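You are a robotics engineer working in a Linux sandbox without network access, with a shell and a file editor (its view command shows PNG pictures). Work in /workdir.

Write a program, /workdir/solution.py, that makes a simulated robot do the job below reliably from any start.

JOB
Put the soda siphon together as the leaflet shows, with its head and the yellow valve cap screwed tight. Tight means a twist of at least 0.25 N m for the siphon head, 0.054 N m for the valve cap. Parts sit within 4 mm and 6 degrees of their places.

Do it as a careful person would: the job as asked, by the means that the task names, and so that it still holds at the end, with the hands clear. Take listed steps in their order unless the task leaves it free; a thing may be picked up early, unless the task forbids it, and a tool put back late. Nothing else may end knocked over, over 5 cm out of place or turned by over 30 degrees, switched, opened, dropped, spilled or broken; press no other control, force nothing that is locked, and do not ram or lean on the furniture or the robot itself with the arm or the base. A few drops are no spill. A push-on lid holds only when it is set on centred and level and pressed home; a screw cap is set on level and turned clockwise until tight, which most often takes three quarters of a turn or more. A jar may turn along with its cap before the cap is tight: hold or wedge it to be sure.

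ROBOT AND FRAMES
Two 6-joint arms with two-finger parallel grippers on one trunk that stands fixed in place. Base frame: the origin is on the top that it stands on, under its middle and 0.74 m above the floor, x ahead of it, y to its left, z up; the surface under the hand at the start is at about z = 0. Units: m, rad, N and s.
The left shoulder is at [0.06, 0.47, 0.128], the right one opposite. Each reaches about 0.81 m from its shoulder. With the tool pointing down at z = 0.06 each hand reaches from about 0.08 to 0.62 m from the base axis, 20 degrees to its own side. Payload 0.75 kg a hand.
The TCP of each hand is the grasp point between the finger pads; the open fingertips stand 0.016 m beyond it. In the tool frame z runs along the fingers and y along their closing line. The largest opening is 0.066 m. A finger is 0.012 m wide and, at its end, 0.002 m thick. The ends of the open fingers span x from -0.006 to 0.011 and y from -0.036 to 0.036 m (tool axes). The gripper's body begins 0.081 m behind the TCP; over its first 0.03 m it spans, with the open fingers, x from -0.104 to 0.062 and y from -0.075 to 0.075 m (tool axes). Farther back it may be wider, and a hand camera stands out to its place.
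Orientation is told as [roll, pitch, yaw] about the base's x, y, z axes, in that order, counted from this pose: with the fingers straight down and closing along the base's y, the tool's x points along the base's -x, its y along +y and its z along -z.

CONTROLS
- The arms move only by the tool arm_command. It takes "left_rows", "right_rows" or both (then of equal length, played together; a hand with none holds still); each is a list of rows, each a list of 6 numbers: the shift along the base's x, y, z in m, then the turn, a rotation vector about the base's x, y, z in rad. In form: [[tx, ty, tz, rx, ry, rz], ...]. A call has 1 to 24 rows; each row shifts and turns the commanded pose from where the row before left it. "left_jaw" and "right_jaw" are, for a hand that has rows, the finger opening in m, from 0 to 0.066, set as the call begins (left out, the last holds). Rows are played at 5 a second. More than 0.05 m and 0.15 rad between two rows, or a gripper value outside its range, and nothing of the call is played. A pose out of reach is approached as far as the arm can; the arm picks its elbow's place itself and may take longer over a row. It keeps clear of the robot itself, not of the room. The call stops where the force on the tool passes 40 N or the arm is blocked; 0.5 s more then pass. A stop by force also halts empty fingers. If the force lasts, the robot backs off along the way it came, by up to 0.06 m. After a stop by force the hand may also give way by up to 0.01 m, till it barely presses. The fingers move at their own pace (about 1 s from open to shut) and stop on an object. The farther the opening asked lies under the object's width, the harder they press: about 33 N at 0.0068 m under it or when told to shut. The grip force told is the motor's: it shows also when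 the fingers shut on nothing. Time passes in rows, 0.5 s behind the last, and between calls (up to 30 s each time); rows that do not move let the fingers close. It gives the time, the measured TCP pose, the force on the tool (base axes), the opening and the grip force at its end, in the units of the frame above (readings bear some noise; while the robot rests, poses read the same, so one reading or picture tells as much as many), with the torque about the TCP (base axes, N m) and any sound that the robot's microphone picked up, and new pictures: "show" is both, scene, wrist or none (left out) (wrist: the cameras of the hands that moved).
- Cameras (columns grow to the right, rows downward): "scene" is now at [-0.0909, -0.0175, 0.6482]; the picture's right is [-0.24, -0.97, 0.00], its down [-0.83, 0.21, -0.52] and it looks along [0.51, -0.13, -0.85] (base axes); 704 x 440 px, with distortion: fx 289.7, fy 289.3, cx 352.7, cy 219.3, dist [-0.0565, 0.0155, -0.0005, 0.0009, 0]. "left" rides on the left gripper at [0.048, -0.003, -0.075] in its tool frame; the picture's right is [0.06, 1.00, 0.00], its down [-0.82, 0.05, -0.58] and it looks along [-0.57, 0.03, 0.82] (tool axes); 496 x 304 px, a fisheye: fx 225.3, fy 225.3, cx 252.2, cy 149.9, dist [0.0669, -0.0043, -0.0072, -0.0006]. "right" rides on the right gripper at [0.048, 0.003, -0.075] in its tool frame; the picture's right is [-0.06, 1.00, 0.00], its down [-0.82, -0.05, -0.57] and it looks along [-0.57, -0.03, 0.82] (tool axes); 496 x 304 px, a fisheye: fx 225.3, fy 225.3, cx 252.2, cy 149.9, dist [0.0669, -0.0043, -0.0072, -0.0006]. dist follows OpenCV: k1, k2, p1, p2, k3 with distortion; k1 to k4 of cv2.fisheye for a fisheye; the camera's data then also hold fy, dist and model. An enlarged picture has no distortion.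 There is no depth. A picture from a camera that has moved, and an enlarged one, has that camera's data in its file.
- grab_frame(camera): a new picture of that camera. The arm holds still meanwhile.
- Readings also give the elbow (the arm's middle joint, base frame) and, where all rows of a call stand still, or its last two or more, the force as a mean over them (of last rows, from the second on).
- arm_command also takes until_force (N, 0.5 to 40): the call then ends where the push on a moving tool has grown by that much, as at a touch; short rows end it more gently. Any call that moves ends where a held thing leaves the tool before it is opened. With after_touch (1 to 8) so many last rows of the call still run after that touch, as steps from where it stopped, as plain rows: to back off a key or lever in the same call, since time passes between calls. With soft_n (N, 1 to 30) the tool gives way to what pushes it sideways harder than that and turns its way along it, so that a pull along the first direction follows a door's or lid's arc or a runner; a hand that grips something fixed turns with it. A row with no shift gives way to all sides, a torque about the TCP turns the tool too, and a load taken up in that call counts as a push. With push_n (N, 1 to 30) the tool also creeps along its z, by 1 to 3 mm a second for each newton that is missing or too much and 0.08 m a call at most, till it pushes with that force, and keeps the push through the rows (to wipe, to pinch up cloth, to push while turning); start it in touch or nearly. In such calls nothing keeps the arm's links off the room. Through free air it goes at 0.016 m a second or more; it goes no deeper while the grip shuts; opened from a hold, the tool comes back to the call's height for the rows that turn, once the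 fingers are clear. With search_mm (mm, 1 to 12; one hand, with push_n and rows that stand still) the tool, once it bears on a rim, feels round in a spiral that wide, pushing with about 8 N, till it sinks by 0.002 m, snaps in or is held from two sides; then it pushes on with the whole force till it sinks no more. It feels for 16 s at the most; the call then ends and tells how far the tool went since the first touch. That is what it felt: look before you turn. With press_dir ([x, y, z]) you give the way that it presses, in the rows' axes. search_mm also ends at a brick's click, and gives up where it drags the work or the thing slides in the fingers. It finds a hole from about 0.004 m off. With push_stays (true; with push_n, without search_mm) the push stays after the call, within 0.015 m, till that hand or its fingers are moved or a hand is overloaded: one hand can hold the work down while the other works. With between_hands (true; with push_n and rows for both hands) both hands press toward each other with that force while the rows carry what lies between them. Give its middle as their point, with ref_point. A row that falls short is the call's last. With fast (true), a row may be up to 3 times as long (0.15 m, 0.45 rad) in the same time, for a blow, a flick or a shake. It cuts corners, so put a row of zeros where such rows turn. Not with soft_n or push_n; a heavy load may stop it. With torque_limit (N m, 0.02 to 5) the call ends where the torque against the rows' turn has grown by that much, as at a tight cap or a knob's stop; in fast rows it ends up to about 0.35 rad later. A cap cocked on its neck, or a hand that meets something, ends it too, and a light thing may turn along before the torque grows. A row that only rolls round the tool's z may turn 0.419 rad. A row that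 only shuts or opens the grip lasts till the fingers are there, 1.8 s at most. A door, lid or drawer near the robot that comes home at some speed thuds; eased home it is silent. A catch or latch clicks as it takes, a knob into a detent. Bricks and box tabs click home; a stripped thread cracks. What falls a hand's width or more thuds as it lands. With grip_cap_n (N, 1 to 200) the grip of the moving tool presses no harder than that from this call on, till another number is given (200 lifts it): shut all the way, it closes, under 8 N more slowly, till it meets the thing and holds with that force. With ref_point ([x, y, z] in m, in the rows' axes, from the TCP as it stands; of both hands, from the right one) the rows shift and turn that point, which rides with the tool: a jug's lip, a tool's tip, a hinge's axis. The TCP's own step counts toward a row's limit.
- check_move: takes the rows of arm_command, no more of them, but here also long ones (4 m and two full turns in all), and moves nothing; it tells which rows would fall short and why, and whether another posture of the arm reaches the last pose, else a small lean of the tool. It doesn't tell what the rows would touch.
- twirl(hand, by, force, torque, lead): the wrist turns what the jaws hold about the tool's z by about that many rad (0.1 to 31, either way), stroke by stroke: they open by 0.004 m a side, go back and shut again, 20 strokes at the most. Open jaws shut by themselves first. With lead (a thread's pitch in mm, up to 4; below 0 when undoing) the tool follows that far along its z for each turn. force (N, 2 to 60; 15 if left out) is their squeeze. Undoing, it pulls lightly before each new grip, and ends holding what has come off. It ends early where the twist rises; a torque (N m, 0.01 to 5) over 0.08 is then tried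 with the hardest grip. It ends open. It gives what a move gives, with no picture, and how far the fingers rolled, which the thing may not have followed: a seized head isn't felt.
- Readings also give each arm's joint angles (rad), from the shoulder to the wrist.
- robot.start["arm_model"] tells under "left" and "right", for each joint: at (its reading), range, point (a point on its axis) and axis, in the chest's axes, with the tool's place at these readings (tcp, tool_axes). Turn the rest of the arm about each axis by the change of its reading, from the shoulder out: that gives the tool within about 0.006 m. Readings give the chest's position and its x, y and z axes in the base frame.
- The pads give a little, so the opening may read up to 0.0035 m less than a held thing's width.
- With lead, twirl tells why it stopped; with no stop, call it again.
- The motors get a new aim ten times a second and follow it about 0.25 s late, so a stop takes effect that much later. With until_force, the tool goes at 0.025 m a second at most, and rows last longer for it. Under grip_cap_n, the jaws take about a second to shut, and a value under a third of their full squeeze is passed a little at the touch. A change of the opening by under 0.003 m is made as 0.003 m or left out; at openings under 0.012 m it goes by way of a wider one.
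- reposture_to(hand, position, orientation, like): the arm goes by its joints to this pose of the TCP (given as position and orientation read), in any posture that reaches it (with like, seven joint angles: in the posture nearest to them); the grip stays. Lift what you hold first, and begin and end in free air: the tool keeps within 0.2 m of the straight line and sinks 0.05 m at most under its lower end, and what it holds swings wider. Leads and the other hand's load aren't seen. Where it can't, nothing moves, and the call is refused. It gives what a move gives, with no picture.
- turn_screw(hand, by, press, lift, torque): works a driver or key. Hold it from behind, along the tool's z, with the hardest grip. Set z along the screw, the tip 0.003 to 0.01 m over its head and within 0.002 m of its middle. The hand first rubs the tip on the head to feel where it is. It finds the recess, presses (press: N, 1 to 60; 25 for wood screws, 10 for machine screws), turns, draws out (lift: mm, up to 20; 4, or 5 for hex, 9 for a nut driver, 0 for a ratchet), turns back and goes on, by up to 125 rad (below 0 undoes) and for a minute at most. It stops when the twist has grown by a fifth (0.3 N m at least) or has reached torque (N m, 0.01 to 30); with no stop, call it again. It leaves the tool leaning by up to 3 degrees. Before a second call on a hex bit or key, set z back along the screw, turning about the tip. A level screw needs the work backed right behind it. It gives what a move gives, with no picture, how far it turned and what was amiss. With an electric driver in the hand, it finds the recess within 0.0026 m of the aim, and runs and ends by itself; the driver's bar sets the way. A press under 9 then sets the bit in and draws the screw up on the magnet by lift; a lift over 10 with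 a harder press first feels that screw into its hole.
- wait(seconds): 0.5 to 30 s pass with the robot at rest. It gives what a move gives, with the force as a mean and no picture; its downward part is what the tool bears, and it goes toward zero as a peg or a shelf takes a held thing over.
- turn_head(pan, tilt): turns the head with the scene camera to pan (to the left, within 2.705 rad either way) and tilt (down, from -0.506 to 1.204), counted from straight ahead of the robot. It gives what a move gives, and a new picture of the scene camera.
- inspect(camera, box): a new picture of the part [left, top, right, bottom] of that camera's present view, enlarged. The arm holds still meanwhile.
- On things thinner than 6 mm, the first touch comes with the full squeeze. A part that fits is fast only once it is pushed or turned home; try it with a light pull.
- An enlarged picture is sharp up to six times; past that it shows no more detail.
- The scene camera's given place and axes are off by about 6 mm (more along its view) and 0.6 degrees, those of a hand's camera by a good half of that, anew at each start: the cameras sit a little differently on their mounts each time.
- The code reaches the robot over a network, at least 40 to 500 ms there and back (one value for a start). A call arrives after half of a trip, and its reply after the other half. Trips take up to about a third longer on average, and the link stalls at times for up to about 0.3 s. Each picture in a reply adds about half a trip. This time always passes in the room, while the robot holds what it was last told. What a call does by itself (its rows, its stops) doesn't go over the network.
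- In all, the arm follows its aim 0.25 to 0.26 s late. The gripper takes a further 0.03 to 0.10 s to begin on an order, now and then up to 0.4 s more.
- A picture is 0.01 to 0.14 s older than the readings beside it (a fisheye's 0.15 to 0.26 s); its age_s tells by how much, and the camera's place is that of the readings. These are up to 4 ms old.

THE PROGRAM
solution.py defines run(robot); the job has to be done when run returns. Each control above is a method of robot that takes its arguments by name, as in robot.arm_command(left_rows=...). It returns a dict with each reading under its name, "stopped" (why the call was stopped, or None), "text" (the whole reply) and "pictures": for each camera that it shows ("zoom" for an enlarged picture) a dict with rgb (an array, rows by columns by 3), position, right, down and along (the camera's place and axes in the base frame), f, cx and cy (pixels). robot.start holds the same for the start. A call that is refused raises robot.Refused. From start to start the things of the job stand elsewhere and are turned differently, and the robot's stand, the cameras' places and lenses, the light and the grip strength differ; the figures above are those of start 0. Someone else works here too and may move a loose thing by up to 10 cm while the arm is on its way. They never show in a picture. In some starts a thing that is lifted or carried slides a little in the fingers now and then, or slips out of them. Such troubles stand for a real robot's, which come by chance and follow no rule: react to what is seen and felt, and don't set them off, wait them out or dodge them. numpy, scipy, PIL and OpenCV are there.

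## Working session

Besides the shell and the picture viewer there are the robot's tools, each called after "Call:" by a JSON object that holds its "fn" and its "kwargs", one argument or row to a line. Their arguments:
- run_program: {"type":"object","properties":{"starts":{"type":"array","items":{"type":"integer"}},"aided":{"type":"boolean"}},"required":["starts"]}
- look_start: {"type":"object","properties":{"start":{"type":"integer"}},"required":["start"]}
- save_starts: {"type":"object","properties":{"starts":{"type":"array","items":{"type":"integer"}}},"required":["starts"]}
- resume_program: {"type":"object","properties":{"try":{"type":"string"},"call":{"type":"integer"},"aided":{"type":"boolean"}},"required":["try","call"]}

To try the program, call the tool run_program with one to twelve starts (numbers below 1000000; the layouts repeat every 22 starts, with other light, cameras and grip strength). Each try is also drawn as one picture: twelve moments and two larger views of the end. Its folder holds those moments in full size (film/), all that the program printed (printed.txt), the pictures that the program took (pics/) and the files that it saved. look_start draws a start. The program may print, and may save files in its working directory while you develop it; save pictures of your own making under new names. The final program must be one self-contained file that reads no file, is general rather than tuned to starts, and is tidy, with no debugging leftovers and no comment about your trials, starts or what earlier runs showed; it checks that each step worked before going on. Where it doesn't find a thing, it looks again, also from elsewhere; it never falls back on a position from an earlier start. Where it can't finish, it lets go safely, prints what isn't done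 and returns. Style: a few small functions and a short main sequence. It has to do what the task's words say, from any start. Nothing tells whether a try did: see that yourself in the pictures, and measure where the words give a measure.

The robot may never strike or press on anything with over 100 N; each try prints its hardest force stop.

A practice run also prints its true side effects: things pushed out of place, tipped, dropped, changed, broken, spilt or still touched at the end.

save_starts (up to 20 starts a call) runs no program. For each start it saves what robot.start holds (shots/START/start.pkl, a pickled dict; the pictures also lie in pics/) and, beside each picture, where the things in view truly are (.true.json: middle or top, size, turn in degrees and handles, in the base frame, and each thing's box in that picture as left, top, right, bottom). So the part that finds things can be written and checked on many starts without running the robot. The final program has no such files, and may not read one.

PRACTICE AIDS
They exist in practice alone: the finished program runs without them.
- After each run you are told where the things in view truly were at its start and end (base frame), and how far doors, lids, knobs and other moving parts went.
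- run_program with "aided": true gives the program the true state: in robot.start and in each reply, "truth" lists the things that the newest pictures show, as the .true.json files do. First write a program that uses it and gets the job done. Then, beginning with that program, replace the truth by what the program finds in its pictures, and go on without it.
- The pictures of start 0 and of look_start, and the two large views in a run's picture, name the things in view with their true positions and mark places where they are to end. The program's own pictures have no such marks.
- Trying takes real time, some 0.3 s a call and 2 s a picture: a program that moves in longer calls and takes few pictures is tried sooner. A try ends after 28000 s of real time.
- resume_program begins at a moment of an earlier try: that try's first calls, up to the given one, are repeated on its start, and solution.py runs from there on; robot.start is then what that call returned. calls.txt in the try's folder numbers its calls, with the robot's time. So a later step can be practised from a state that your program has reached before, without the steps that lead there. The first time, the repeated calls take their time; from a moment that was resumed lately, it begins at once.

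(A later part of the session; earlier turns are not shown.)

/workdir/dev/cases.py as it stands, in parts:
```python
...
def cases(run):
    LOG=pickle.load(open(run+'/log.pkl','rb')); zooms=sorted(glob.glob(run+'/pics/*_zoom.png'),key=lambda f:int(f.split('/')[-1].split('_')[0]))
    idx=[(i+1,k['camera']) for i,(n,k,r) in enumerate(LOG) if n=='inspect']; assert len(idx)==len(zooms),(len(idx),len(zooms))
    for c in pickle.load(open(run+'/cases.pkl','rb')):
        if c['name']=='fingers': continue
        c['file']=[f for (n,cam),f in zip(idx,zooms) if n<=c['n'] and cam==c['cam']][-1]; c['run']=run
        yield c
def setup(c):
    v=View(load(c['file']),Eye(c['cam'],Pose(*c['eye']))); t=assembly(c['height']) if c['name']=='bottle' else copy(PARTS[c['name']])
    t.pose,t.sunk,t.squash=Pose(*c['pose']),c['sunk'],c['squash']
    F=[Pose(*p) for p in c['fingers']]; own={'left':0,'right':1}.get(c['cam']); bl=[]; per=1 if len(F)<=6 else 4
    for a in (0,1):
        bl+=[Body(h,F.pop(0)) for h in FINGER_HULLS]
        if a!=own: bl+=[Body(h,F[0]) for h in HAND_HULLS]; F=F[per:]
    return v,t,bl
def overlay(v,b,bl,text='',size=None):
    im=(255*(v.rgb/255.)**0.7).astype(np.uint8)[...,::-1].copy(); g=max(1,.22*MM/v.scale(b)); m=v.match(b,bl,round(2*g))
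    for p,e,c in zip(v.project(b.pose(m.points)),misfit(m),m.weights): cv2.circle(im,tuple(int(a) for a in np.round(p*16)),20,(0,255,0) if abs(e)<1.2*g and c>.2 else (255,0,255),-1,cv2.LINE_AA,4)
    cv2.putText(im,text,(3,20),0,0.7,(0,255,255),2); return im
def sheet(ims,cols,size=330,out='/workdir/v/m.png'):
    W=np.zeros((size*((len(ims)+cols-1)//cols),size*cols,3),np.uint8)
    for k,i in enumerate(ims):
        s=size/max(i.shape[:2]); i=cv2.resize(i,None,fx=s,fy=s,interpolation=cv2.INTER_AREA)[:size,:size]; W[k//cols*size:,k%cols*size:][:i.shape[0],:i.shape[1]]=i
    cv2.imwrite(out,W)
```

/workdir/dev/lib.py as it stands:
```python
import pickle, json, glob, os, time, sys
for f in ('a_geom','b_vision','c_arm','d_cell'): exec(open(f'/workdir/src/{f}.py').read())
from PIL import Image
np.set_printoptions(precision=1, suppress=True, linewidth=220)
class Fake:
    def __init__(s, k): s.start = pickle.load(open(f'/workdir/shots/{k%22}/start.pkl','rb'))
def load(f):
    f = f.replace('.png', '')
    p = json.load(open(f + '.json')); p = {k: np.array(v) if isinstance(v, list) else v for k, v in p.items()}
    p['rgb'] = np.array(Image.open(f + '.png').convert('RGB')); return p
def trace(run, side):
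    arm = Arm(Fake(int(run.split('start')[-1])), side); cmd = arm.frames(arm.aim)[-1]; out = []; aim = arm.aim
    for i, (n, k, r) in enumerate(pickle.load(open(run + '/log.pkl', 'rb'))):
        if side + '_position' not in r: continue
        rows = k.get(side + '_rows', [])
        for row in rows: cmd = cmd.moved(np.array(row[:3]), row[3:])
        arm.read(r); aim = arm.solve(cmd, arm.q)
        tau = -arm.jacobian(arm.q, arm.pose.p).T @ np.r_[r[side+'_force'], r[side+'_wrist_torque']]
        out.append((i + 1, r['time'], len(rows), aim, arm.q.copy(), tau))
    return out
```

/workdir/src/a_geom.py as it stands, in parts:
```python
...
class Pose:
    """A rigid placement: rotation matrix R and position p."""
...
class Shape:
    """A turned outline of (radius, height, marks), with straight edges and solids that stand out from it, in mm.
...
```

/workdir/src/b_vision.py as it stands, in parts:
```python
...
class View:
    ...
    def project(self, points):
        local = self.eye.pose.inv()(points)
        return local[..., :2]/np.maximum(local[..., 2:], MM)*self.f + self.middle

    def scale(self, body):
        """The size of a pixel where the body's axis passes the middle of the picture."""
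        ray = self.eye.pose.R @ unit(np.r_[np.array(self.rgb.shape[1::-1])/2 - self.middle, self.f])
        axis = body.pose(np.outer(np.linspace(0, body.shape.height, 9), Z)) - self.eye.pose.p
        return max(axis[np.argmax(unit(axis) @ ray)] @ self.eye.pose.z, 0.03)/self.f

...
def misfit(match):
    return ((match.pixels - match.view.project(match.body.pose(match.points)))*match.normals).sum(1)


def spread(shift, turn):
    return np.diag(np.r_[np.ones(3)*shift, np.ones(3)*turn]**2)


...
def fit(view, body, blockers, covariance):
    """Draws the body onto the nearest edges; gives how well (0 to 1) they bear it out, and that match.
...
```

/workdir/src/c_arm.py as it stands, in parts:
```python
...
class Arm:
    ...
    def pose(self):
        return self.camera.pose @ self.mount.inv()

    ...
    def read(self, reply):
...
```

```bash
cd /workdir; R=runs/015_start3; python3 - <<'E'
exec(open('/workdir/dev/cases.py').read())
ims=[]
for c in cases('runs/015_start3'):
    if 'cap' in c['name'] and c['n'] in (211,221,237,248,257,264,275):
        v,t,bl=setup(c); t.pose=Pose(*c['found']); im=overlay(v,t,bl); u,w=np.int32(v.project(t.pose([0,0,.009]))); k=int(.02/v.scale(t))
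        raw=(255*(v.rgb/255.)**0.7).astype(np.uint8)[...,::-1]
        if c['cam']=='right' or c['n'] in (211,264): ims.append([a[max(w-k,0):w+k,max(u-k,0):u+k] for a in (raw,im)])
sheet([a for a,b in ims]+[b for a,b in ims],len(ims),245)
E
```

```text
(no output)
```

View /workdir/v/m.png

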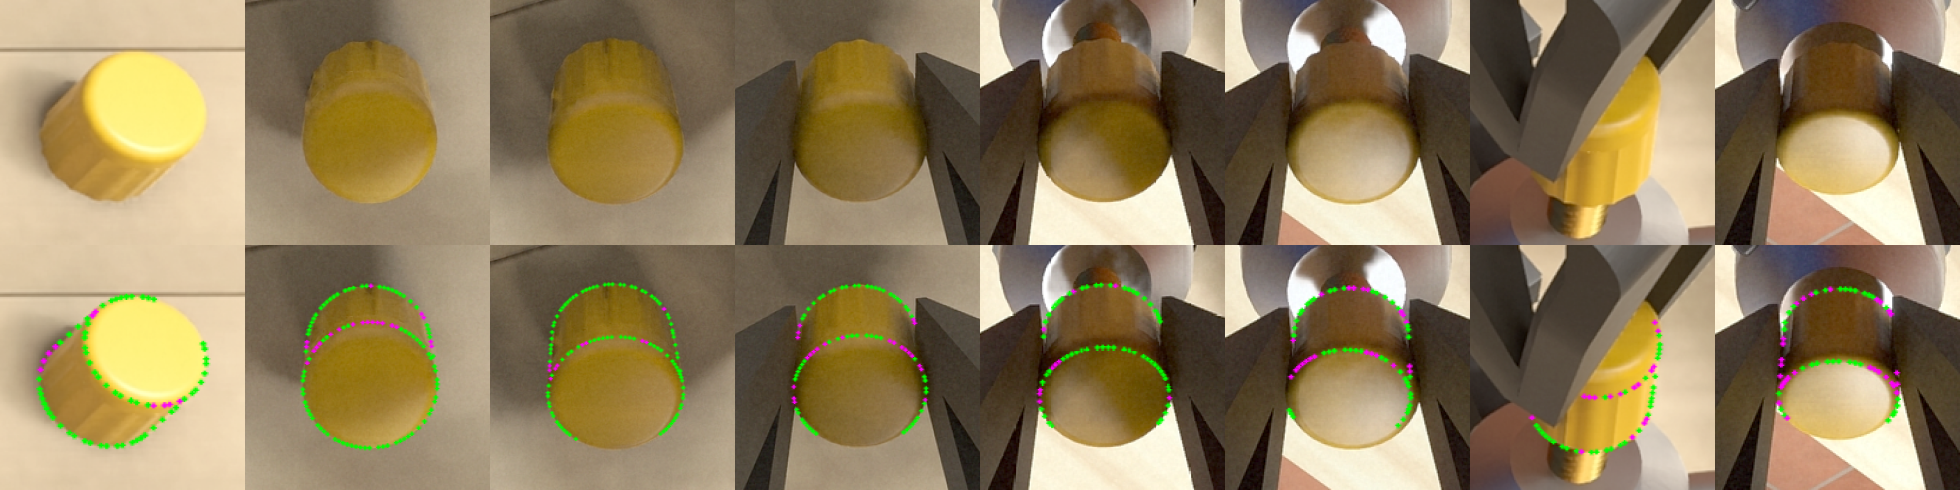

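```bash
cd /workdir; cat > dev/capfit.py <<'E'
exec(open('/workdir/dev/cases.py').read())
C=[(c,*setup(c)) for c in cases('runs/015_start3') if 'cap' in c['name'] and c['n'] in (211,218,221,237,248,257)]
def mk(r,f,rt):
    return Shape([(5,0),(r,0,'cs'),*[(rt-f+f*np.cos(a),18-f+f*np.sin(a),'o') for a in (0,.5,1,np.pi/2)],(0,18),(0,14),(5,14)])
for r,rt in ((9.85,9.85),(9.85,9.6),(9.85,10)):
  for f in (0.8,1.3,1.8,2.3):
    o=f'{r} {rt} {f}: '
    for c,v,t,bl in C:
        b=copy(t); b.shape=mk(r,f,rt); b.pose=Pose(p=Pose(*c['found']).p); p0=b.pose.p
        for i in range(2): h,m=fit(v,b,bl,spread(.01,.001))
        o+=f"{h:.2f} {np.sqrt(np.mean(np.minimum(misfit(m)**2,2))):.2f} z{b.pose.p[2]*1e3:.1f} | "
    print(o)
E
python3 dev/capfit.py
```

```text
9.85 9.85 0.8: 0.98 0.51 z-2.6 | 0.97 0.35 z-5.7 | 0.82 0.72 z-3.3 | 0.92 0.56 z0.0 | 0.76 0.61 z8.5 | 0.79 0.65 z296.7 | 0.89 0.60 z294.8 | 
9.85 9.85 1.3: 0.98 0.44 z-0.6 | 0.97 0.37 z-4.8 | 0.81 0.70 z-2.6 | 0.92 0.51 z0.7 | 0.85 0.57 z9.2 | 0.85 0.57 z297.4 | 0.89 0.61 z294.9 | 
9.85 9.85 1.8: 0.98 0.40 z1.9 | 0.97 0.41 z-3.8 | 0.77 0.67 z-1.8 | 0.97 0.52 z1.3 | 0.80 0.58 z10.0 | 0.81 0.58 z298.1 | 0.89 0.64 z295.0 | 
9.85 9.85 2.3: 0.98 0.41 z5.3 | 0.97 0.40 z-2.9 | 0.78 0.71 z-1.2 | 0.98 0.54 z2.0 | 0.80 0.60 z10.7 | 0.84 0.56 z298.9 | 0.89 0.65 z294.8 | 
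9.85 9.6 0.8: 0.86 0.63 z0.0 | 1.00 0.46 z-3.8 | 0.69 0.83 z-2.5 | 0.89 0.63 z1.0 | 0.68 0.76 z9.3 | 0.65 0.74 z297.5 | 0.79 0.68 z295.3 | 
9.85 9.6 1.3: 0.86 0.57 z2.9 | 0.97 0.42 z-2.9 | 0.71 0.83 z-1.5 | 0.91 0.55 z1.6 | 0.75 0.69 z10.0 | 0.68 0.73 z298.2 | 0.83 0.68 z295.5 | 
9.85 9.6 1.8: 0.92 0.55 z6.3 | 0.97 0.42 z-1.8 | 0.76 0.82 z-0.4 | 0.95 0.55 z2.3 | 0.75 0.73 z10.8 | 0.73 0.72 z299.0 | 0.71 0.69 z295.1 | 
9.85 9.6 2.3: 0.96 0.56 z9.6 | 0.97 0.43 z-0.9 | 0.77 0.73 z0.6 | 0.97 0.57 z3.0 | 0.77 0.70 z11.5 | 0.72 0.70 z299.7 | 0.65 0.73 z294.9 | 
9.85 10 0.8: 0.87 0.63 z-4.4 | 0.97 0.40 z-6.8 | 0.83 0.65 z-4.6 | 0.93 0.58 z-0.6 | 0.85 0.56 z8.0 | 0.80 0.65 z296.1 | 0.90 0.60 z294.0 | 
9.85 10 1.3: 0.97 0.44 z-3.6 | 0.97 0.41 z-5.9 | 0.83 0.65 z-3.9 | 0.93 0.57 z0.1 | 0.86 0.53 z8.7 | 0.84 0.61 z296.9 | 0.90 0.60 z294.3 | 
9.85 10 1.8: 0.95 0.40 z-1.1 | 0.92 0.42 z-5.0 | 0.80 0.67 z-3.1 | 0.94 0.64 z0.7 | 0.85 0.50 z9.5 | 0.85 0.58 z297.6 | 0.85 0.61 z295.0 | 
9.85 10 2.3: 0.97 0.39 z1.9 | 0.93 0.50 z-4.0 | 0.80 0.68 z-2.3 | 0.96 0.66 z1.5 | 0.82 0.55 z10.2 | 0.90 0.50 z298.3 | 0.91 0.61 z295.0 | 
```

```bash
cd /workdir; ls; wc -l src/*.py; cat src/a_geom.py
```

```text
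__pycache__
build.sh
dev
mont.py
pics
runs
shots
solution.py
src
start0
v
  153 src/a_geom.py
  210 src/b_vision.py
  203 src/c_arm.py
  150 src/d_cell.py
  105 src/debug.py
  125 src/e_job.py
   61 src/t1.py
   18 src/t2.py
 1025 total
"""Puts a soda siphon together: neck sleeve, sealing ring, riser tube, siphon head, valve cap.

The left hand stacks the three loose parts into the bottle and then holds its neck, while the right hand screws on
the head and the cap. Every pose comes from fitting the outline of a part to the edges in enlarged pictures.
"""
from collections import namedtuple
from copy import copy
from itertools import product

import cv2
import numpy as np
from scipy.spatial import ConvexHull
from scipy.spatial.transform import Rotation

X, Y, Z = np.eye(3)
DOWN = np.diag([-1., 1., -1.])
MM = 1e-3
RAY = np.r_[0.6:12:0.7, 12:60:1.5, 60:250:3]*MM


class Setback(Exception):
    """A step did not work out."""


# ---------------------------------------------------------------- geometry

def norm(v):
    return np.linalg.norm(v, axis=-1)


def unit(v):
    return v/np.maximum(norm(v), 1e-12)[..., None]


def rotation(vector):
    return cv2.Rodrigues(np.array(vector, float))[0]


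def arc(a, b):
    """The shortest turn, as a rotation vector, from direction a to direction b."""
    return unit(np.cross(a, b))*np.arctan2(norm(np.cross(a, b)), a @ b)


class Pose:
    """A rigid placement: rotation matrix R and position p."""

    def __init__(self, R=np.eye(3), p=np.zeros(3)):
        self.R, self.p, self.z = np.array(R, float), np.array(p, float), np.array(R, float)[:, 2]

    def __call__(self, points):
        return np.asarray(points) @ self.R.T + self.p

    def __matmul__(self, other):
        return Pose(self.R @ other.R, self(other.p))

    def __sub__(self, other):
        return np.r_[self.p - other.p, Rotation.from_matrix(self.R @ other.R.T).as_rotvec()]

    def inv(self):
        return Pose(self.R.T, -self.p @ self.R)

    def moved(self, shift=0., turn=(0, 0, 0)):
        return Pose(rotation(turn) @ self.R, self.p + shift)


def tool_axes(azimuth, tilt):
    """The tool pointing down, raised by tilt toward that azimuth."""
    return rotation(azimuth*Z) @ rotation(-tilt*Y) @ DOWN


class Shape:
    """A turned outline of (radius, height, marks), with straight edges and solids that stand out from it, in mm.

    Mark c: a circle shows at that corner. Mark o: it shows only where the surface turns away from the eye.
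    Mark s: the stretch that follows shows in silhouette."""

    def __init__(self, outline=(), lines=(), solids=()):
        self.solids = [Hull(points) for points in solids]
        self.corners = np.array([corner[:2] for corner in outline]).reshape(-1, 2)*MM
        self.marks = [corner[2:] and corner[2] for corner in outline]
        self.lines, (self.radius, self.height) = np.reshape(lines, (-1, 2, 3))*MM, self.corners.max(0, initial=0)
        self.section = np.zeros((2500, 250), np.uint8)
        if outline:
            cv2.fillPoly(self.section, [np.int32((self.corners + [0, 0.25])*5e3*16)], 1, shift=4)
            self.section = cv2.erode(self.section, np.ones((3, 3)))

    def hides(self, points, eye):
        """Which of the points lie behind the shape, seen from eye."""
        ways, far = unit(eye - points), norm(eye - points)
        hidden = np.any([far < 0, *(solid.hides(points, eye) for solid in self.solids)], axis=0)
        nearest = -(points*ways)[:, :2].sum(1)/np.maximum(norm(ways[:, :2])**2, 1e-9)
        near = np.flatnonzero(norm((points + ways*np.clip(nearest, 0, far)[:, None])[:, :2]) < self.radius)
        x, y, z = (points[near, None] + ways[near, None]*np.minimum(RAY, far[near, None])[..., None]).T
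        cells = np.int32(np.clip([(z + 0.25)*5e3 + .5, np.hypot(x, y)*5e3 + .5], 0, [[[2499]], [[249]]]))
        hidden[near] |= self.section[cells[0], cells[1]].any(0)
        return hidden

    def contour(self, eye, gap):
        """Points, about gap apart, and tangents of the edges that show from eye."""
        bearing, far = np.arctan2(eye[1], eye[0]), np.hypot(eye[0], eye[1])
        lines, points, tangents = list(self.lines), [], []
        for (r0, z0), (r, z), (r2, z2), marks in zip(self.corners, self.corners[1:], self.corners[2:], self.marks[1:]):
            if 'c' in marks or 'o' in marks:
                a = np.linspace(0, 2*np.pi, int(np.clip(2*np.pi*r/gap, 12, 200)), endpoint=False) + bearing
                out, up = far*np.cos(a - bearing) - r, eye[2] - z
                a = a[((z - z0)*out - (r - r0)*up > 0) != ((z2 - z)*out - (r2 - r)*up > 0)] if 'o' in marks else a
                points.append(np.c_[r*np.cos(a), r*np.sin(a), z + 0*a])
                tangents.append(np.c_[-np.sin(a), np.cos(a), 0*a])
            if 's' in marks and abs(cosine := (r - (r2 - r)*(z - eye[2])/(z2 - z))/far) < 0.98:
                for a in bearing + np.arccos(cosine)*np.array([-1, 1]):
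                    lines.append(np.array([[r*np.cos(a), r*np.sin(a), z], [r2*np.cos(a), r2*np.sin(a), z2]]))
        for start, end in lines:
            n = int(np.clip(norm(np.cross(unit(eye - start), end - start))/gap, 1, 120))
            points.append(start + np.outer((np.arange(n) + .5)/n, end - start))
            tangents.append(np.tile(unit(end - start), (n, 1)))
        return np.vstack(points), np.vstack(tangents)


class Hull:
    """The convex solid around points given in mm; it only hides things."""

    def __init__(self, points):
        self.faces = ConvexHull(np.array(points)*MM).equations

    def hides(self, points, eye):
        start, end = (np.atleast_2d(p) @ self.faces[:, :3].T + self.faces[:, 3] for p in (points, eye))
        crossing = start/(start - end + 1e-15)
        enters, leaves = np.where(start > end, crossing, 0).max(1), np.where(start > end, 1, crossing).min(1)
        return np.maximum(enters, 0) < np.minimum(leaves, 1)


class Joined:
    """A shape with another one fixed to it at a pose."""

    def __init__(self, base, extra, pose):
        self.base, self.extra, self.pose = base, extra, pose
        self.height, self.lines = pose.p[2] + extra.height, []

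    def hides(self, points, eye):
        return self.base.hides(points, eye) | self.extra.hides(self.pose.inv()(points), self.pose.inv()(eye))

    def contour(self, eye, gap):
        own, added = self.base.contour(eye, gap), self.extra.contour(self.pose.inv()(eye), gap)
        return np.vstack([own[0], self.pose(added[0])]), np.vstack([own[1], added[1] @ self.pose.R.T])


class Body:
    """A shape at a pose. What lies under the height `sunk` of its frame is out of sight; `squash` deforms it."""

    def __init__(self, shape, pose, sunk=-1.):
        self.shape, self.pose, self.sunk, self.squash = shape, pose, sunk, np.eye(3)
```

```bash
cd /workdir; cat src/b_vision.py
```

```text
# ---------------------------------------------------------------- fitting outlines to pictures

Match = namedtuple('Match', 'view body points pixels normals weights')


class View:
    """An enlarged picture, taken by the camera `eye`."""

    def __init__(self, picture, eye):
        self.eye, self.rgb, self.f = eye, picture['rgb'], picture['f']
        self.middle = np.array([picture['cx'], picture['cy']])
        smooth = cv2.GaussianBlur(np.float32(self.rgb), (0, 0), 1.0)
        self.slopes = cv2.Sobel(smooth, -1, 1, 0)/8, cv2.Sobel(smooth, -1, 0, 1)/8
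        self.noise = max(0.12, 0.8*np.median(norm(self.slopes[0])))
        self.maps = {shrink: [self.edge_map(angle, shrink) for angle in np.arange(12)*np.pi/12] for shrink in (2, 4)}

    def distinct(self, gx, gy, nx, ny):
        """The slope across a line with the normal (nx, ny), and how clearly (0 to 1) it makes an edge."""
        across = norm(gx*nx + gy*ny)
        excess = np.maximum(across - 2*norm(gy*nx - gx*ny) - self.noise, 0)
        return across, excess/(excess + 3*self.noise)

    def edge_map(self, angle, shrink):
        """How much each pixel of the shrunk picture stands out as an edge with its normal at that angle."""
        half = [cv2.resize(slope, None, fx=.5, fy=.5, interpolation=cv2.INTER_AREA) for slope in self.slopes]
        clear = self.distinct(*half, np.float32(np.cos(angle)), np.float32(np.sin(angle)))[1]
        clear = cv2.resize(clear, None, fx=2/shrink, fy=2/shrink, interpolation=cv2.INTER_AREA)
        clear = cv2.GaussianBlur(cv2.dilate(clear, np.ones((3, 3)))/2 + clear/2, (0, 0), 0.8)
        return clear - 0.6*cv2.blur(clear, (13, 13))

    def project(self, points):
        local = self.eye.pose.inv()(points)
        return local[..., :2]/np.maximum(local[..., 2:], MM)*self.f + self.middle

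    def scale(self, body):
        """The size of a pixel where the body's axis passes the middle of the picture."""
        ray = self.eye.pose.R @ unit(np.r_[np.array(self.rgb.shape[1::-1])/2 - self.middle, self.f])
        axis = body.pose(np.outer(np.linspace(0, body.shape.height, 9), Z)) - self.eye.pose.p
        return max(axis[np.argmax(unit(axis) @ ray)] @ self.eye.pose.z, 0.03)/self.f

    def outline(self, body, blockers, margin=4, gap=5):
        """The visible contour points of a body: in its own frame, in pixels, and their normals in the picture."""
        eye = self.eye.pose.p
        points, tangents = body.shape.contour(body.pose.inv()(eye), 0.7*gap*self.scale(body))
        pixels = self.project(body.pose(points @ body.squash))
        normals = unit(self.project(body.pose((points + 1e-5*tangents) @ body.squash)) - pixels)[:, ::-1]*[1, -1]
        inside = np.all((pixels > margin) & (pixels < np.array(self.rgb.shape[1::-1]) - 1 - margin), axis=1)
        shown = np.flatnonzero(inside & (points[:, 2] >= body.sunk))
        for blocker in (body, *blockers):
            shown = shown[~blocker.shape.hides((blocker.pose.inv() @ body.pose)(points[shown]), blocker.pose.inv()(eye))]
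        shown = shown[np.unique(pixels[shown]//gap @ [1, 1000], return_index=True)[1]]
        return points[shown] @ body.squash, pixels[shown], normals[shown]

    def rates(self, points, normals, pivot):
        """How fast the pixels of points move along their normals as the points shift, and turn about the pivot."""
        local = self.eye.pose.inv()(points)
        rate = np.c_[normals, -(normals*local[:, :2]).sum(1)/local[:, 2]]*self.f/local[:, 2:] @ self.eye.pose.R.T
        return np.c_[rate, np.cross(points - pivot, rate)]

    def match(self, body, blockers, reach):
        """Pairs each visible contour point with the likeliest edge within reach (pixels) along its normal."""
        points, pixels, normals = self.outline(body, blockers)
        if not len(points):
            return Match(self, body, points, pixels, normals, np.zeros(0))
        offsets, rows = np.arange(-reach - .5, reach + .6, .5), np.arange(len(points))
        sideways = np.arange(-3, 3.1, 1.5)[:, None]*(normals[:, ::-1]*[-1, 1])[:, None, None]
        at = np.float32(pixels[:, None, None] + offsets[:, None, None]*normals[:, None, None] + sideways)
        slopes = [cv2.remap(slope, at.reshape(len(at), -1, 2), None, cv2.INTER_LINEAR).reshape(len(at), -1, 5, 3).mean(2)
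                  for slope in self.slopes]
        across, clear = self.distinct(*slopes, normals[:, :1, None], normals[:, 1:, None])
        a, b, c = across[:, :-2], across[:, 1:-1], across[:, 2:]
        clear = clear[:, 1:-1]*((b >= a) & (b > c))
        best = np.argmax(clear*np.exp(-(offsets[1:-1]/reach)**2), axis=1)
        fine = np.clip((a - c)[rows, best]/np.minimum(2*(a - 2*b + c)[rows, best], -1e-6), -1, 1)
        found = pixels + (offsets[1:-1][best] + fine/2)[:, None]*normals
        return Match(self, body, points, found, normals, clear[rows, best])


def misfit(match):
    return ((match.pixels - match.view.project(match.body.pose(match.points)))*match.normals).sum(1)


def spread(shift, turn):
    return np.diag(np.r_[np.ones(3)*shift, np.ones(3)*turn]**2)


def adjust(matches, priors, slack=np.inf, rounds=3):
    """Moves the bodies and cameras in priors, {body: (expected pose, covariance)}, till the matches agree."""
    slots = {body: slice(6*i, 6*i + 6) for i, body in enumerate(priors)}
    for _ in range(rounds):
        normal, pull = np.zeros((6*len(slots), 6*len(slots))), np.zeros(6*len(slots))
        for body, (pose, covariance) in priors.items():
            weight = np.linalg.inv(covariance)
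            normal[slots[body], slots[body]], pull[slots[body]] = weight, weight @ (pose - body.pose)
        for match in matches:
            world, error, jacobian = match.body.pose(match.points), misfit(match), np.zeros((len(match.points), len(pull)))
            for body, sign in ((match.body, 1), (match.view.eye, -1)):
                if body in slots:
                    jacobian[:, slots[body]] = sign*match.view.rates(world, match.normals, body.pose.p)
            weights = match.weights/(1 + (error/slack)**2)**2/6
            normal, pull = normal + jacobian.T*weights @ jacobian, pull + jacobian.T*weights @ error
        step = np.linalg.solve(normal, pull)
        for body, slot in slots.items():
            body.pose = body.pose.moved(step[slot][:3], step[slot][3:])


def merge(matches, match, priors):
    """Adds a match and adjusts the poses to it, unless it is at odds with the matches so far."""
    poses, joint = {body: body.pose for body in priors}, [*matches, match]
    adjust(joint, priors)
    if all(np.average(misfit(m)**2, weights=m.weights) < 1 + (0.3*MM/m.view.scale(m.body))**2 for m in joint):
        return joint
    for body, pose in poses.items():
        body.pose = pose
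    return matches


def fit(view, body, blockers, covariance):
    """Draws the body onto the nearest edges; gives how well (0 to 1) they bear it out, and that match.

    That is the share of its contour that lies on an edge, averaged with the share for the way it is least held."""
    priors, grain = {body: (body.pose, covariance)}, max(1, 0.22*MM/view.scale(body))
    for reach in np.round(grain*np.array([6, 4, 3, 2, 2])):
        match = view.match(body, blockers, reach)
        adjust([match], priors, 0.35*reach, 2)
    hits = (np.abs(misfit(match)) < 1.2*grain) & (match.weights > 0.2)
    rates = view.rates(body.pose(match.points), match.normals, body.pose.p)
    floor = np.linalg.inv(spread(MM, 0.02))*20
    least = np.linalg.eigvals(np.linalg.solve(rates.T @ rates + floor, rates.T*hits @ rates + floor)).real.min()
    return (least + hits.sum()/max(len(hits), 1))/2*min(hits.sum()/30, 1), match._replace(weights=match.weights*hits)


def slide(view, pixels, normals, reach, shrink):
    """The shift, of up to reach pixels, at which contour points meet the most edges, and a score for it."""
    k = int(min(reach, 400)/shrink) + 1
    score = np.zeros((2*k + 1, 2*k + 1), np.float32)
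    directions = np.int32(np.round(np.arctan2(normals[:, 1], normals[:, 0])*12/np.pi)) % 12
    for (u, v), direction in zip((np.int32((pixels + 0.5)//shrink) - k).tolist(), directions):
        patch = view.maps[shrink][direction][max(v, 0):max(v + 2*k + 1, 0), max(u, 0):max(u + 2*k + 1, 0)]
        score[max(-v, 0):, max(-u, 0):][:patch.shape[0], :patch.shape[1]] += patch
    v, u = np.unravel_index(score.argmax(), score.shape)
    return np.array([u - k, v - k])*shrink, score.max()/max(len(pixels), 20)


def scatter(view, body, blockers, doubt, lean, count, shrink):
    """Tries that many depths and leans of a body, each slid across the view; gives the poses, best first."""
    reach = doubt/view.scale(body)
    points, _, normals = view.outline(body, blockers, margin=-reach/3, gap=12)
    if len(points) < 8:
        return []
    middle, trials = body.pose(points.mean(0)), []
    for sample in (0.5 + np.outer(np.arange(count), [0.8567, 0.7339, 0.6287, 0.5386])) % 1*2 - 1:
        place = middle + doubt*sample[0]*unit(middle - view.eye.pose.p)
        pose = Pose(rotation(body.pose.R @ sample[1:]*lean), place) @ body.pose.moved(-middle)
        shift, score = slide(view, view.project(pose(points)), normals, reach, shrink)
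        start, end = (unit(np.r_[view.project(place) + s - view.middle, view.f]) @ view.eye.pose.R.T for s in (0, shift))
        trials.append((score, pose.moved((end - start)*norm(place - view.eye.pose.p))))
    return [pose for _, pose in sorted(trials, key=lambda trial: -trial[0])]


def polish(view, body, blockers, pose, doubt, lean):
    """Fits a copy of the body from the best of some poses close around that one."""
    trial = copy(body)
    trial.pose = pose
    for trial.pose in scatter(view, trial, blockers, doubt/5 + MM, lean/2.5, 40, 2)[:1]:
        return fit(view, trial, blockers, spread(doubt, lean))
    return 0., None


def search(view, body, blockers, doubt, lean):
    """Looks for the body up to doubt (m) and lean (rad) from where it is expected; gives what fit gives.

    The wider the search, the more of the contour has to show for full marks."""
    best, tried = (0., None), []
    for pose in scatter(view, body, blockers, doubt, lean, int(8000*doubt) + 10, 4 if doubt > 6*MM else 2)[:30]:
        if len(tried) < 6 and best[0] < 0.8 and all(norm((pose - other)/np.repeat([doubt, 2*lean], 3)) > 0.3 for other in tried):
            tried.append(pose)
            score, found = -1., (0., Match(view, Body(None, pose), *[None]*4))
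            while found[1] and score + 0.03 < found[0] < 0.8:
                score, found = found[0], polish(view, body, blockers, found[1].body.pose, doubt, lean)
                best = max(best, found, key=lambda entry: entry[0])
    return best[0]*min(np.count_nonzero(best[1].weights)/(30 + 3000*doubt), 1) if best[1] else 0., best[1]


class Camera:
    """One of the robot's cameras, at its best known pose."""

    def __init__(self, robot, name, picture):
        self.robot, self.name, self.lens = robot, name, picture
        axes = np.transpose([picture['right'], picture['down'], picture['along']])
        self.pose = Pose(Rotation.from_matrix(axes).as_matrix(), picture['position'])

    def pixels(self, points):
        local, lens = self.pose.inv()(points), self.lens
        angle = np.arctan2(norm(local[:, :2]), local[:, 2])
        radius = angle if lens['model'] == 'fisheye' else np.tan(np.minimum(angle, 1.2))
        radius = radius*(1 + lens['dist'][0]*radius**2 + lens['dist'][1]*radius**4)
        return unit(local[:, :2])*radius[:, None]*lens['f'] + [lens['cx'], lens['cy']]

    def zoom(self, points, radius):
        """An enlarged view of the balls of that radius around those of the points that are in sight, or None."""
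        size, pixels = np.array(self.lens['rgb'].shape[1::-1]), self.pixels(points)
        reach = radius*self.lens['f']/norm(points - self.pose.p)[:, None]
        shown = np.all((pixels > -reach/3) & (pixels < size + reach/3), axis=1)
        if not shown.any():
            return None
        box = np.clip([(pixels - reach)[shown].min(0), (pixels + reach)[shown].max(0)], 0, size)
        return View(self.robot.inspect(camera=self.name, box=np.int32(box).ravel().tolist())['pictures']['zoom'], self)
```

```bash
cd /workdir; cat src/c_arm.py
```

```text
# ---------------------------------------------------------------- arms

AXES = np.array([Z, Y, Y, Z, Y, Z])
LINKS = np.array([0*Z, 0.06*X + 0.3*Z, 0.3*Z, 0*Z, 0.2*Z, 0*Z])
LIMITS = np.array([[-3.054, -1.815, 0.035, -3.054, -1.833, -3.054], [3.054, 1.222, 3.107, 3.054, 2.199, 3.054]])
JOINT_DOUBT = np.diag(np.array([0.015, 0.03, 0.03, 0.04, 0.05, 0.04])**2)
FINE = np.array([0.3*MM, 0.3*MM, 1*MM, 0.015, 0.015, 0.015])
OPEN = 0.066

# The gripper in its tool frame (mm): a finger's y counts from its pad; balls are centre and radius.
FINGER_EDGES = np.array([[(17, 20, -25), (9, 1.55, 16)], [(6, 0, 16), (-1, 0, 16)], [(-1, 0, 16), (-23.3, 6.17, -45)]])
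FINGER = np.array([(9, 0, 16), (9, 2, 16), (-1, 0, 16), (-1, 2, 16), (17, 0, -25), (17, 20, -25), (-8, 20, -25),
                   (22, 6, -80), (22, 40, -80), (-30, 6, -80), (-30, 40, -80), (-23.3, 6, -45)])
FINGER_HULLS = Hull(FINGER), Hull(FINGER*[1, -1, 1])
FINGER_BALLS = np.array([(3, 2, 9, 7), (2, 10, -20, 15), (0, 20, -52, 22)])
HAND_HULLS = [Hull([*product(*spans)]) for spans in (((-22, 22), (-75, 75), (-72, -108)), ((-28, 28), (-28, 28), (-81, -230)),
                                                     ((-104, -40), (-23, 23), (-81, -125)), ((35, 62), (-9, 9), (-70, -100)))]
HAND_BALLS = np.array([(0, 45, -105, 30), (0, -45, -105, 30), (40, 0, -95, 25), (-75, 0, -105, 32), (0, 0, -120, 40),
                       (0, 0, -170, 42), (0, 0, -210, 45)])


def placed(pose, balls):
    return np.c_[pose(balls[:, :3]*MM), balls[:, 3]*MM]


def eased(count):
    """Fractions of a way, for that many rows at full pace, that start and end gently."""
    count = int(1.5*count) + 1
    return (1 - np.cos(np.pi*np.arange(1, count + 1)/count))/2


def lead(q, way):
    """How far ahead of the joints the aim has to be for them to move that way."""
    stretch = max(0., q[1] + 0.4)
    return (way*np.array([2.5, 9 + 14*stretch, 7, 4, 4, 2]) - [0, 6 + 30*stretch, 0, 0, 0, 0])*1e-3


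class Arm:
    """One arm. Its soft joints are steered one by one against their friction, and what its camera shows corrects
    its readings. Poses and `joints` are the best guess at the true ones; `q` and `aim` are as read and as told."""

    def __init__(self, robot, side):
        self.robot, self.side = robot, side
        self.shoulder = np.array([0.06, 0.47 if side == 'left' else -0.47, 0.128])
        self.offset = np.zeros(6)
        self.camera, self.mount, self.load = Camera(robot, side, robot.start['pictures'][side]), Pose(), None
        camera = self.camera.pose
        self.read(robot.start)
        self.aim = self.solve(Pose(DOWN, self.pose.p))
        self.mount, self.camera.pose = self.pose.inv() @ camera, camera

    @property
    def pose(self):
        return self.camera.pose @ self.mount.inv()

    @property
    def joints(self):
        return self.q + self.offset

    def frames(self, q):
        """The frames at the far ends of the six links; the last one is the tool's."""
        frames = [Pose(p=self.shoulder)]
        for angle, axis, link in zip(q, AXES, LINKS):
            R = frames[-1].R @ rotation(angle*axis)
            frames.append(Pose(R, frames[-1].p + R @ link))
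        return frames[1:]

    def jacobian(self, q, point):
        frames = self.frames(q)
        axes = np.array([frame.R @ axis for frame, axis in zip(frames, AXES)])
        return np.c_[np.cross(axes, point - [self.shoulder, *(frame.p for frame in frames[:5])]), axes].T

    def solve(self, pose):
        """The joint angles for a tool pose; for one out of reach, those of the stretched arm."""
        x, y, z = pose.p - norm(LINKS[4])*pose.z - self.shoulder
        upper, fore, kink = norm(LINKS[1]), norm(LINKS[2]), np.arctan2(LINKS[1, 0], LINKS[1, 2])
        bend = np.arccos(np.clip((x*x + y*y + z*z - upper**2 - fore**2)/(2*upper*fore), -1, 1))
        lean = np.arctan2(np.hypot(x, y), z) - np.arctan2(fore*np.sin(bend), upper + fore*np.cos(bend))
        W = (rotation(np.arctan2(y, x)*Z) @ rotation((lean + bend)*Y)).T @ pose.R
        return np.array([np.arctan2(y, x), lean - kink, bend + kink, np.arctan2(W[1, 2], W[0, 2]),
                         np.arccos(np.clip(W[2, 2], -1, 1)), np.arctan2(W[2, 1], -W[2, 0])])

    def read(self, reply):
        side = self.side
        tool = Pose(Rotation.from_euler('xyz', reply[side + '_orientation']).as_matrix() @ DOWN, reply[side + '_position'])
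        q = np.delete(reply[side + '_joint angles'], 2)*([-1, 1, 1, -1, 1, -1] if side == 'left' else 1)
        weights = np.r_[1, 1, 1, .15, .15, .15]
        J = weights[:, None]*self.jacobian(q, tool.p)
        self.q = q + np.linalg.solve(J.T @ J + 4e-4*np.eye(6), J.T @ (weights*(tool - self.frames(q)[-1])))
        self.reply, self.width = reply, reply[side + '_grip_width']
        self.camera.pose = self.frames(self.joints)[-1] @ self.mount
        if self.load:
            self.load.follow()

    def camera_doubt(self):
        J = self.jacobian(self.joints, self.camera.pose.p)
        return J @ JOINT_DOUBT @ J.T + spread(1e-4, 1e-3)

    def believe_camera(self):
        """Sets the joints' offsets so that the camera lies where its pictures have put it."""
        seen = self.camera.pose
        for _ in range(3):
            self.camera.pose = self.frames(self.joints)[-1] @ self.mount
            J = self.jacobian(self.joints, self.camera.pose.p)
            self.offset = self.offset + JOINT_DOUBT @ J.T @ np.linalg.solve(self.camera_doubt(), seen - self.camera.pose)

    def blockers(self):
        fingers = [Body(hull, self.pose @ Pose(p=side*self.width/2*Y)) for hull, side in zip(FINGER_HULLS, (1, -1))]
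        return fingers + [Body(hull, self.pose) for hull in HAND_HULLS]

    def balls(self, q):
        """Balls that cover forearm, hand and load at these joint angles."""
        frames, finger = self.frames(q), FINGER_BALLS + [0, self.width/2/MM, 0, 0]
        balls = [placed(frames[2], np.array([(0, 0, z, 40) for z in (-60, -130, -200)])),
                 placed(frames[5], np.vstack([HAND_BALLS, finger, finger*[1, -1, 1, 1]]))]
        return np.vstack(balls + ([placed(frames[5] @ self.load.local, self.load.balls)] if self.load else []))

    def send(self, aims, **options):
        """Plays joint aims as rows; gives whether all of them were played."""
        rows, pose = [], self.frames(self.aim)[-1]
        for aim in np.clip(aims, *(LIMITS + [[0.02], [-0.02]])):
            count = 1 + int(np.abs(aim - self.aim) @ [15, 15, 12, 8, 8, 8])
            for self.aim in np.linspace(self.aim, aim, count + 1)[1:]:
                before, pose = pose, self.frames(self.aim)[-1]
                rows.append((pose - before).tolist())
        for first in range(0, len(rows), 24):
            self.read(self.robot.arm_command(**{self.side + '_rows': rows[first:first + 24]}, **options))
            if self.reply['stopped']:
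                self.aim = self.q + lead(self.q, 0)
                return False
        return True

    def drive(self, aims):
        if not self.send(aims):
            raise Setback(f'the {self.side} arm was stopped ({self.reply["stopped"]})')

    def follow(self, path):
        """Moves along a path of joint angles, with the aim so far ahead of each joint as its friction needs."""
        path = np.vstack([self.q, path - self.offset])
        ways = np.clip(np.diff(path, axis=0)*len(path)/0.004, -1, 1)
        aims = [q + lead(q, way) for q, way in zip(path, [ways[0], *ways])]
        self.drive([*aims, aims[-1], path[-1] + lead(path[-1], 0)])
        self.aim = self.q + lead(self.q, 0)

    def line(self, start, goal, pace):
        """Joint angles along the straight way from joint angles to a tool pose, at pace (m a row)."""
        pose, path = self.frames(start)[-1], [start]
        step = goal - pose
        for share in eased(max(norm(step[:3]), norm(step[3:])/5)/pace):
            path.append(self.solve(pose.moved(share*step[:3], share*step[3:])))
        return np.unwrap(path, axis=0)[1:]

    def move(self, goal, pace=0.008):
        self.follow(self.line(self.joints, goal, pace))

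    def nudge(self, change, point, way):
        """One small step of a point; gives the joints' new ways. Shoulder and elbow only turn back where it pays."""
        J, options = self.jacobian(self.joints, point)/FINE[:, None], []
        for used in product([1], [1, 0], [1, 0], [1], [1], [1]):
            step = np.linalg.solve((J*used).T @ (J*used) + 400*np.eye(6), (J*used).T @ (change/FINE))
            options.append((norm(J @ step - change/FINE)**2 + 0.8*np.sum((used*(step*way <= 0))[1:3]), step))
        step = min(options, key=lambda option: option[0])[1]
        new_way = np.clip(way + step/[4e-3, 1e-6, 1e-6, 4e-3, 4e-3, 4e-3], -1, 1)
        self.drive([self.aim + step + lead(self.q + step, new_way) - lead(self.q, way)])
        return new_way

    def glide(self, goal, point=np.zeros(3), step=3*MM, give=12*MM):
        """Takes a point of the tool frame straight to its place in small, corrected steps.

        Ends early where something holds it back by `give`; gives the distance that is left."""
        start, way, told = self.pose(point), np.zeros(6), 0.
        along = unit(goal(point) - start)
        for _ in range(int(1.5*norm(goal(point) - start)/step) + 9):
            error = np.r_[goal(point) - self.pose(point), (goal - self.pose)[3:]]
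            if norm(error/FINE) < 2.2 or told - (self.pose(point) - start) @ along > give:
                break
            far = max(error[:3] @ along - step/2, 0)
            change = 0.6*error + np.r_[along*(min(far, step) - 0.6*far), 0, 0, 0]
            told += change[:3] @ along*(far > 0)
            way = self.nudge(change, self.pose(point), way)
        if way.any():
            self.drive([self.aim - lead(self.q, way) + lead(self.q, 0)])
        return norm(goal(point) - self.pose(point))

    def jaws(self, opening, **options):
        self.send([self.aim]*(2 + int(abs(opening - self.width)/0.012)), **{self.side + '_jaw': opening}, **options)

    def calibrate(self):
        """Finds how the camera sits on the hand from where it sees the fingers."""
        matches, prior = [], {self.camera: (self.camera.pose, spread(0.004, 0.007))}
        tool = self.pose
        for opening in (0.03, OPEN):
            self.jaws(opening)
            edges = FINGER_EDGES + self.width/2/MM*Y
            fingers = Body(Shape(lines=[edges, edges*[1, -1, 1]]), tool)
            self.camera.pose = prior[self.camera][0]
            hits, match = search(self.camera.zoom(tool([0*Z]), 0.048), fingers, [], 0.01, 0.012)
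            if hits > 0.5:
                matches.append(match._replace(body=fingers))
        adjust(matches, prior)
        self.mount = tool.inv() @ self.camera.pose
```

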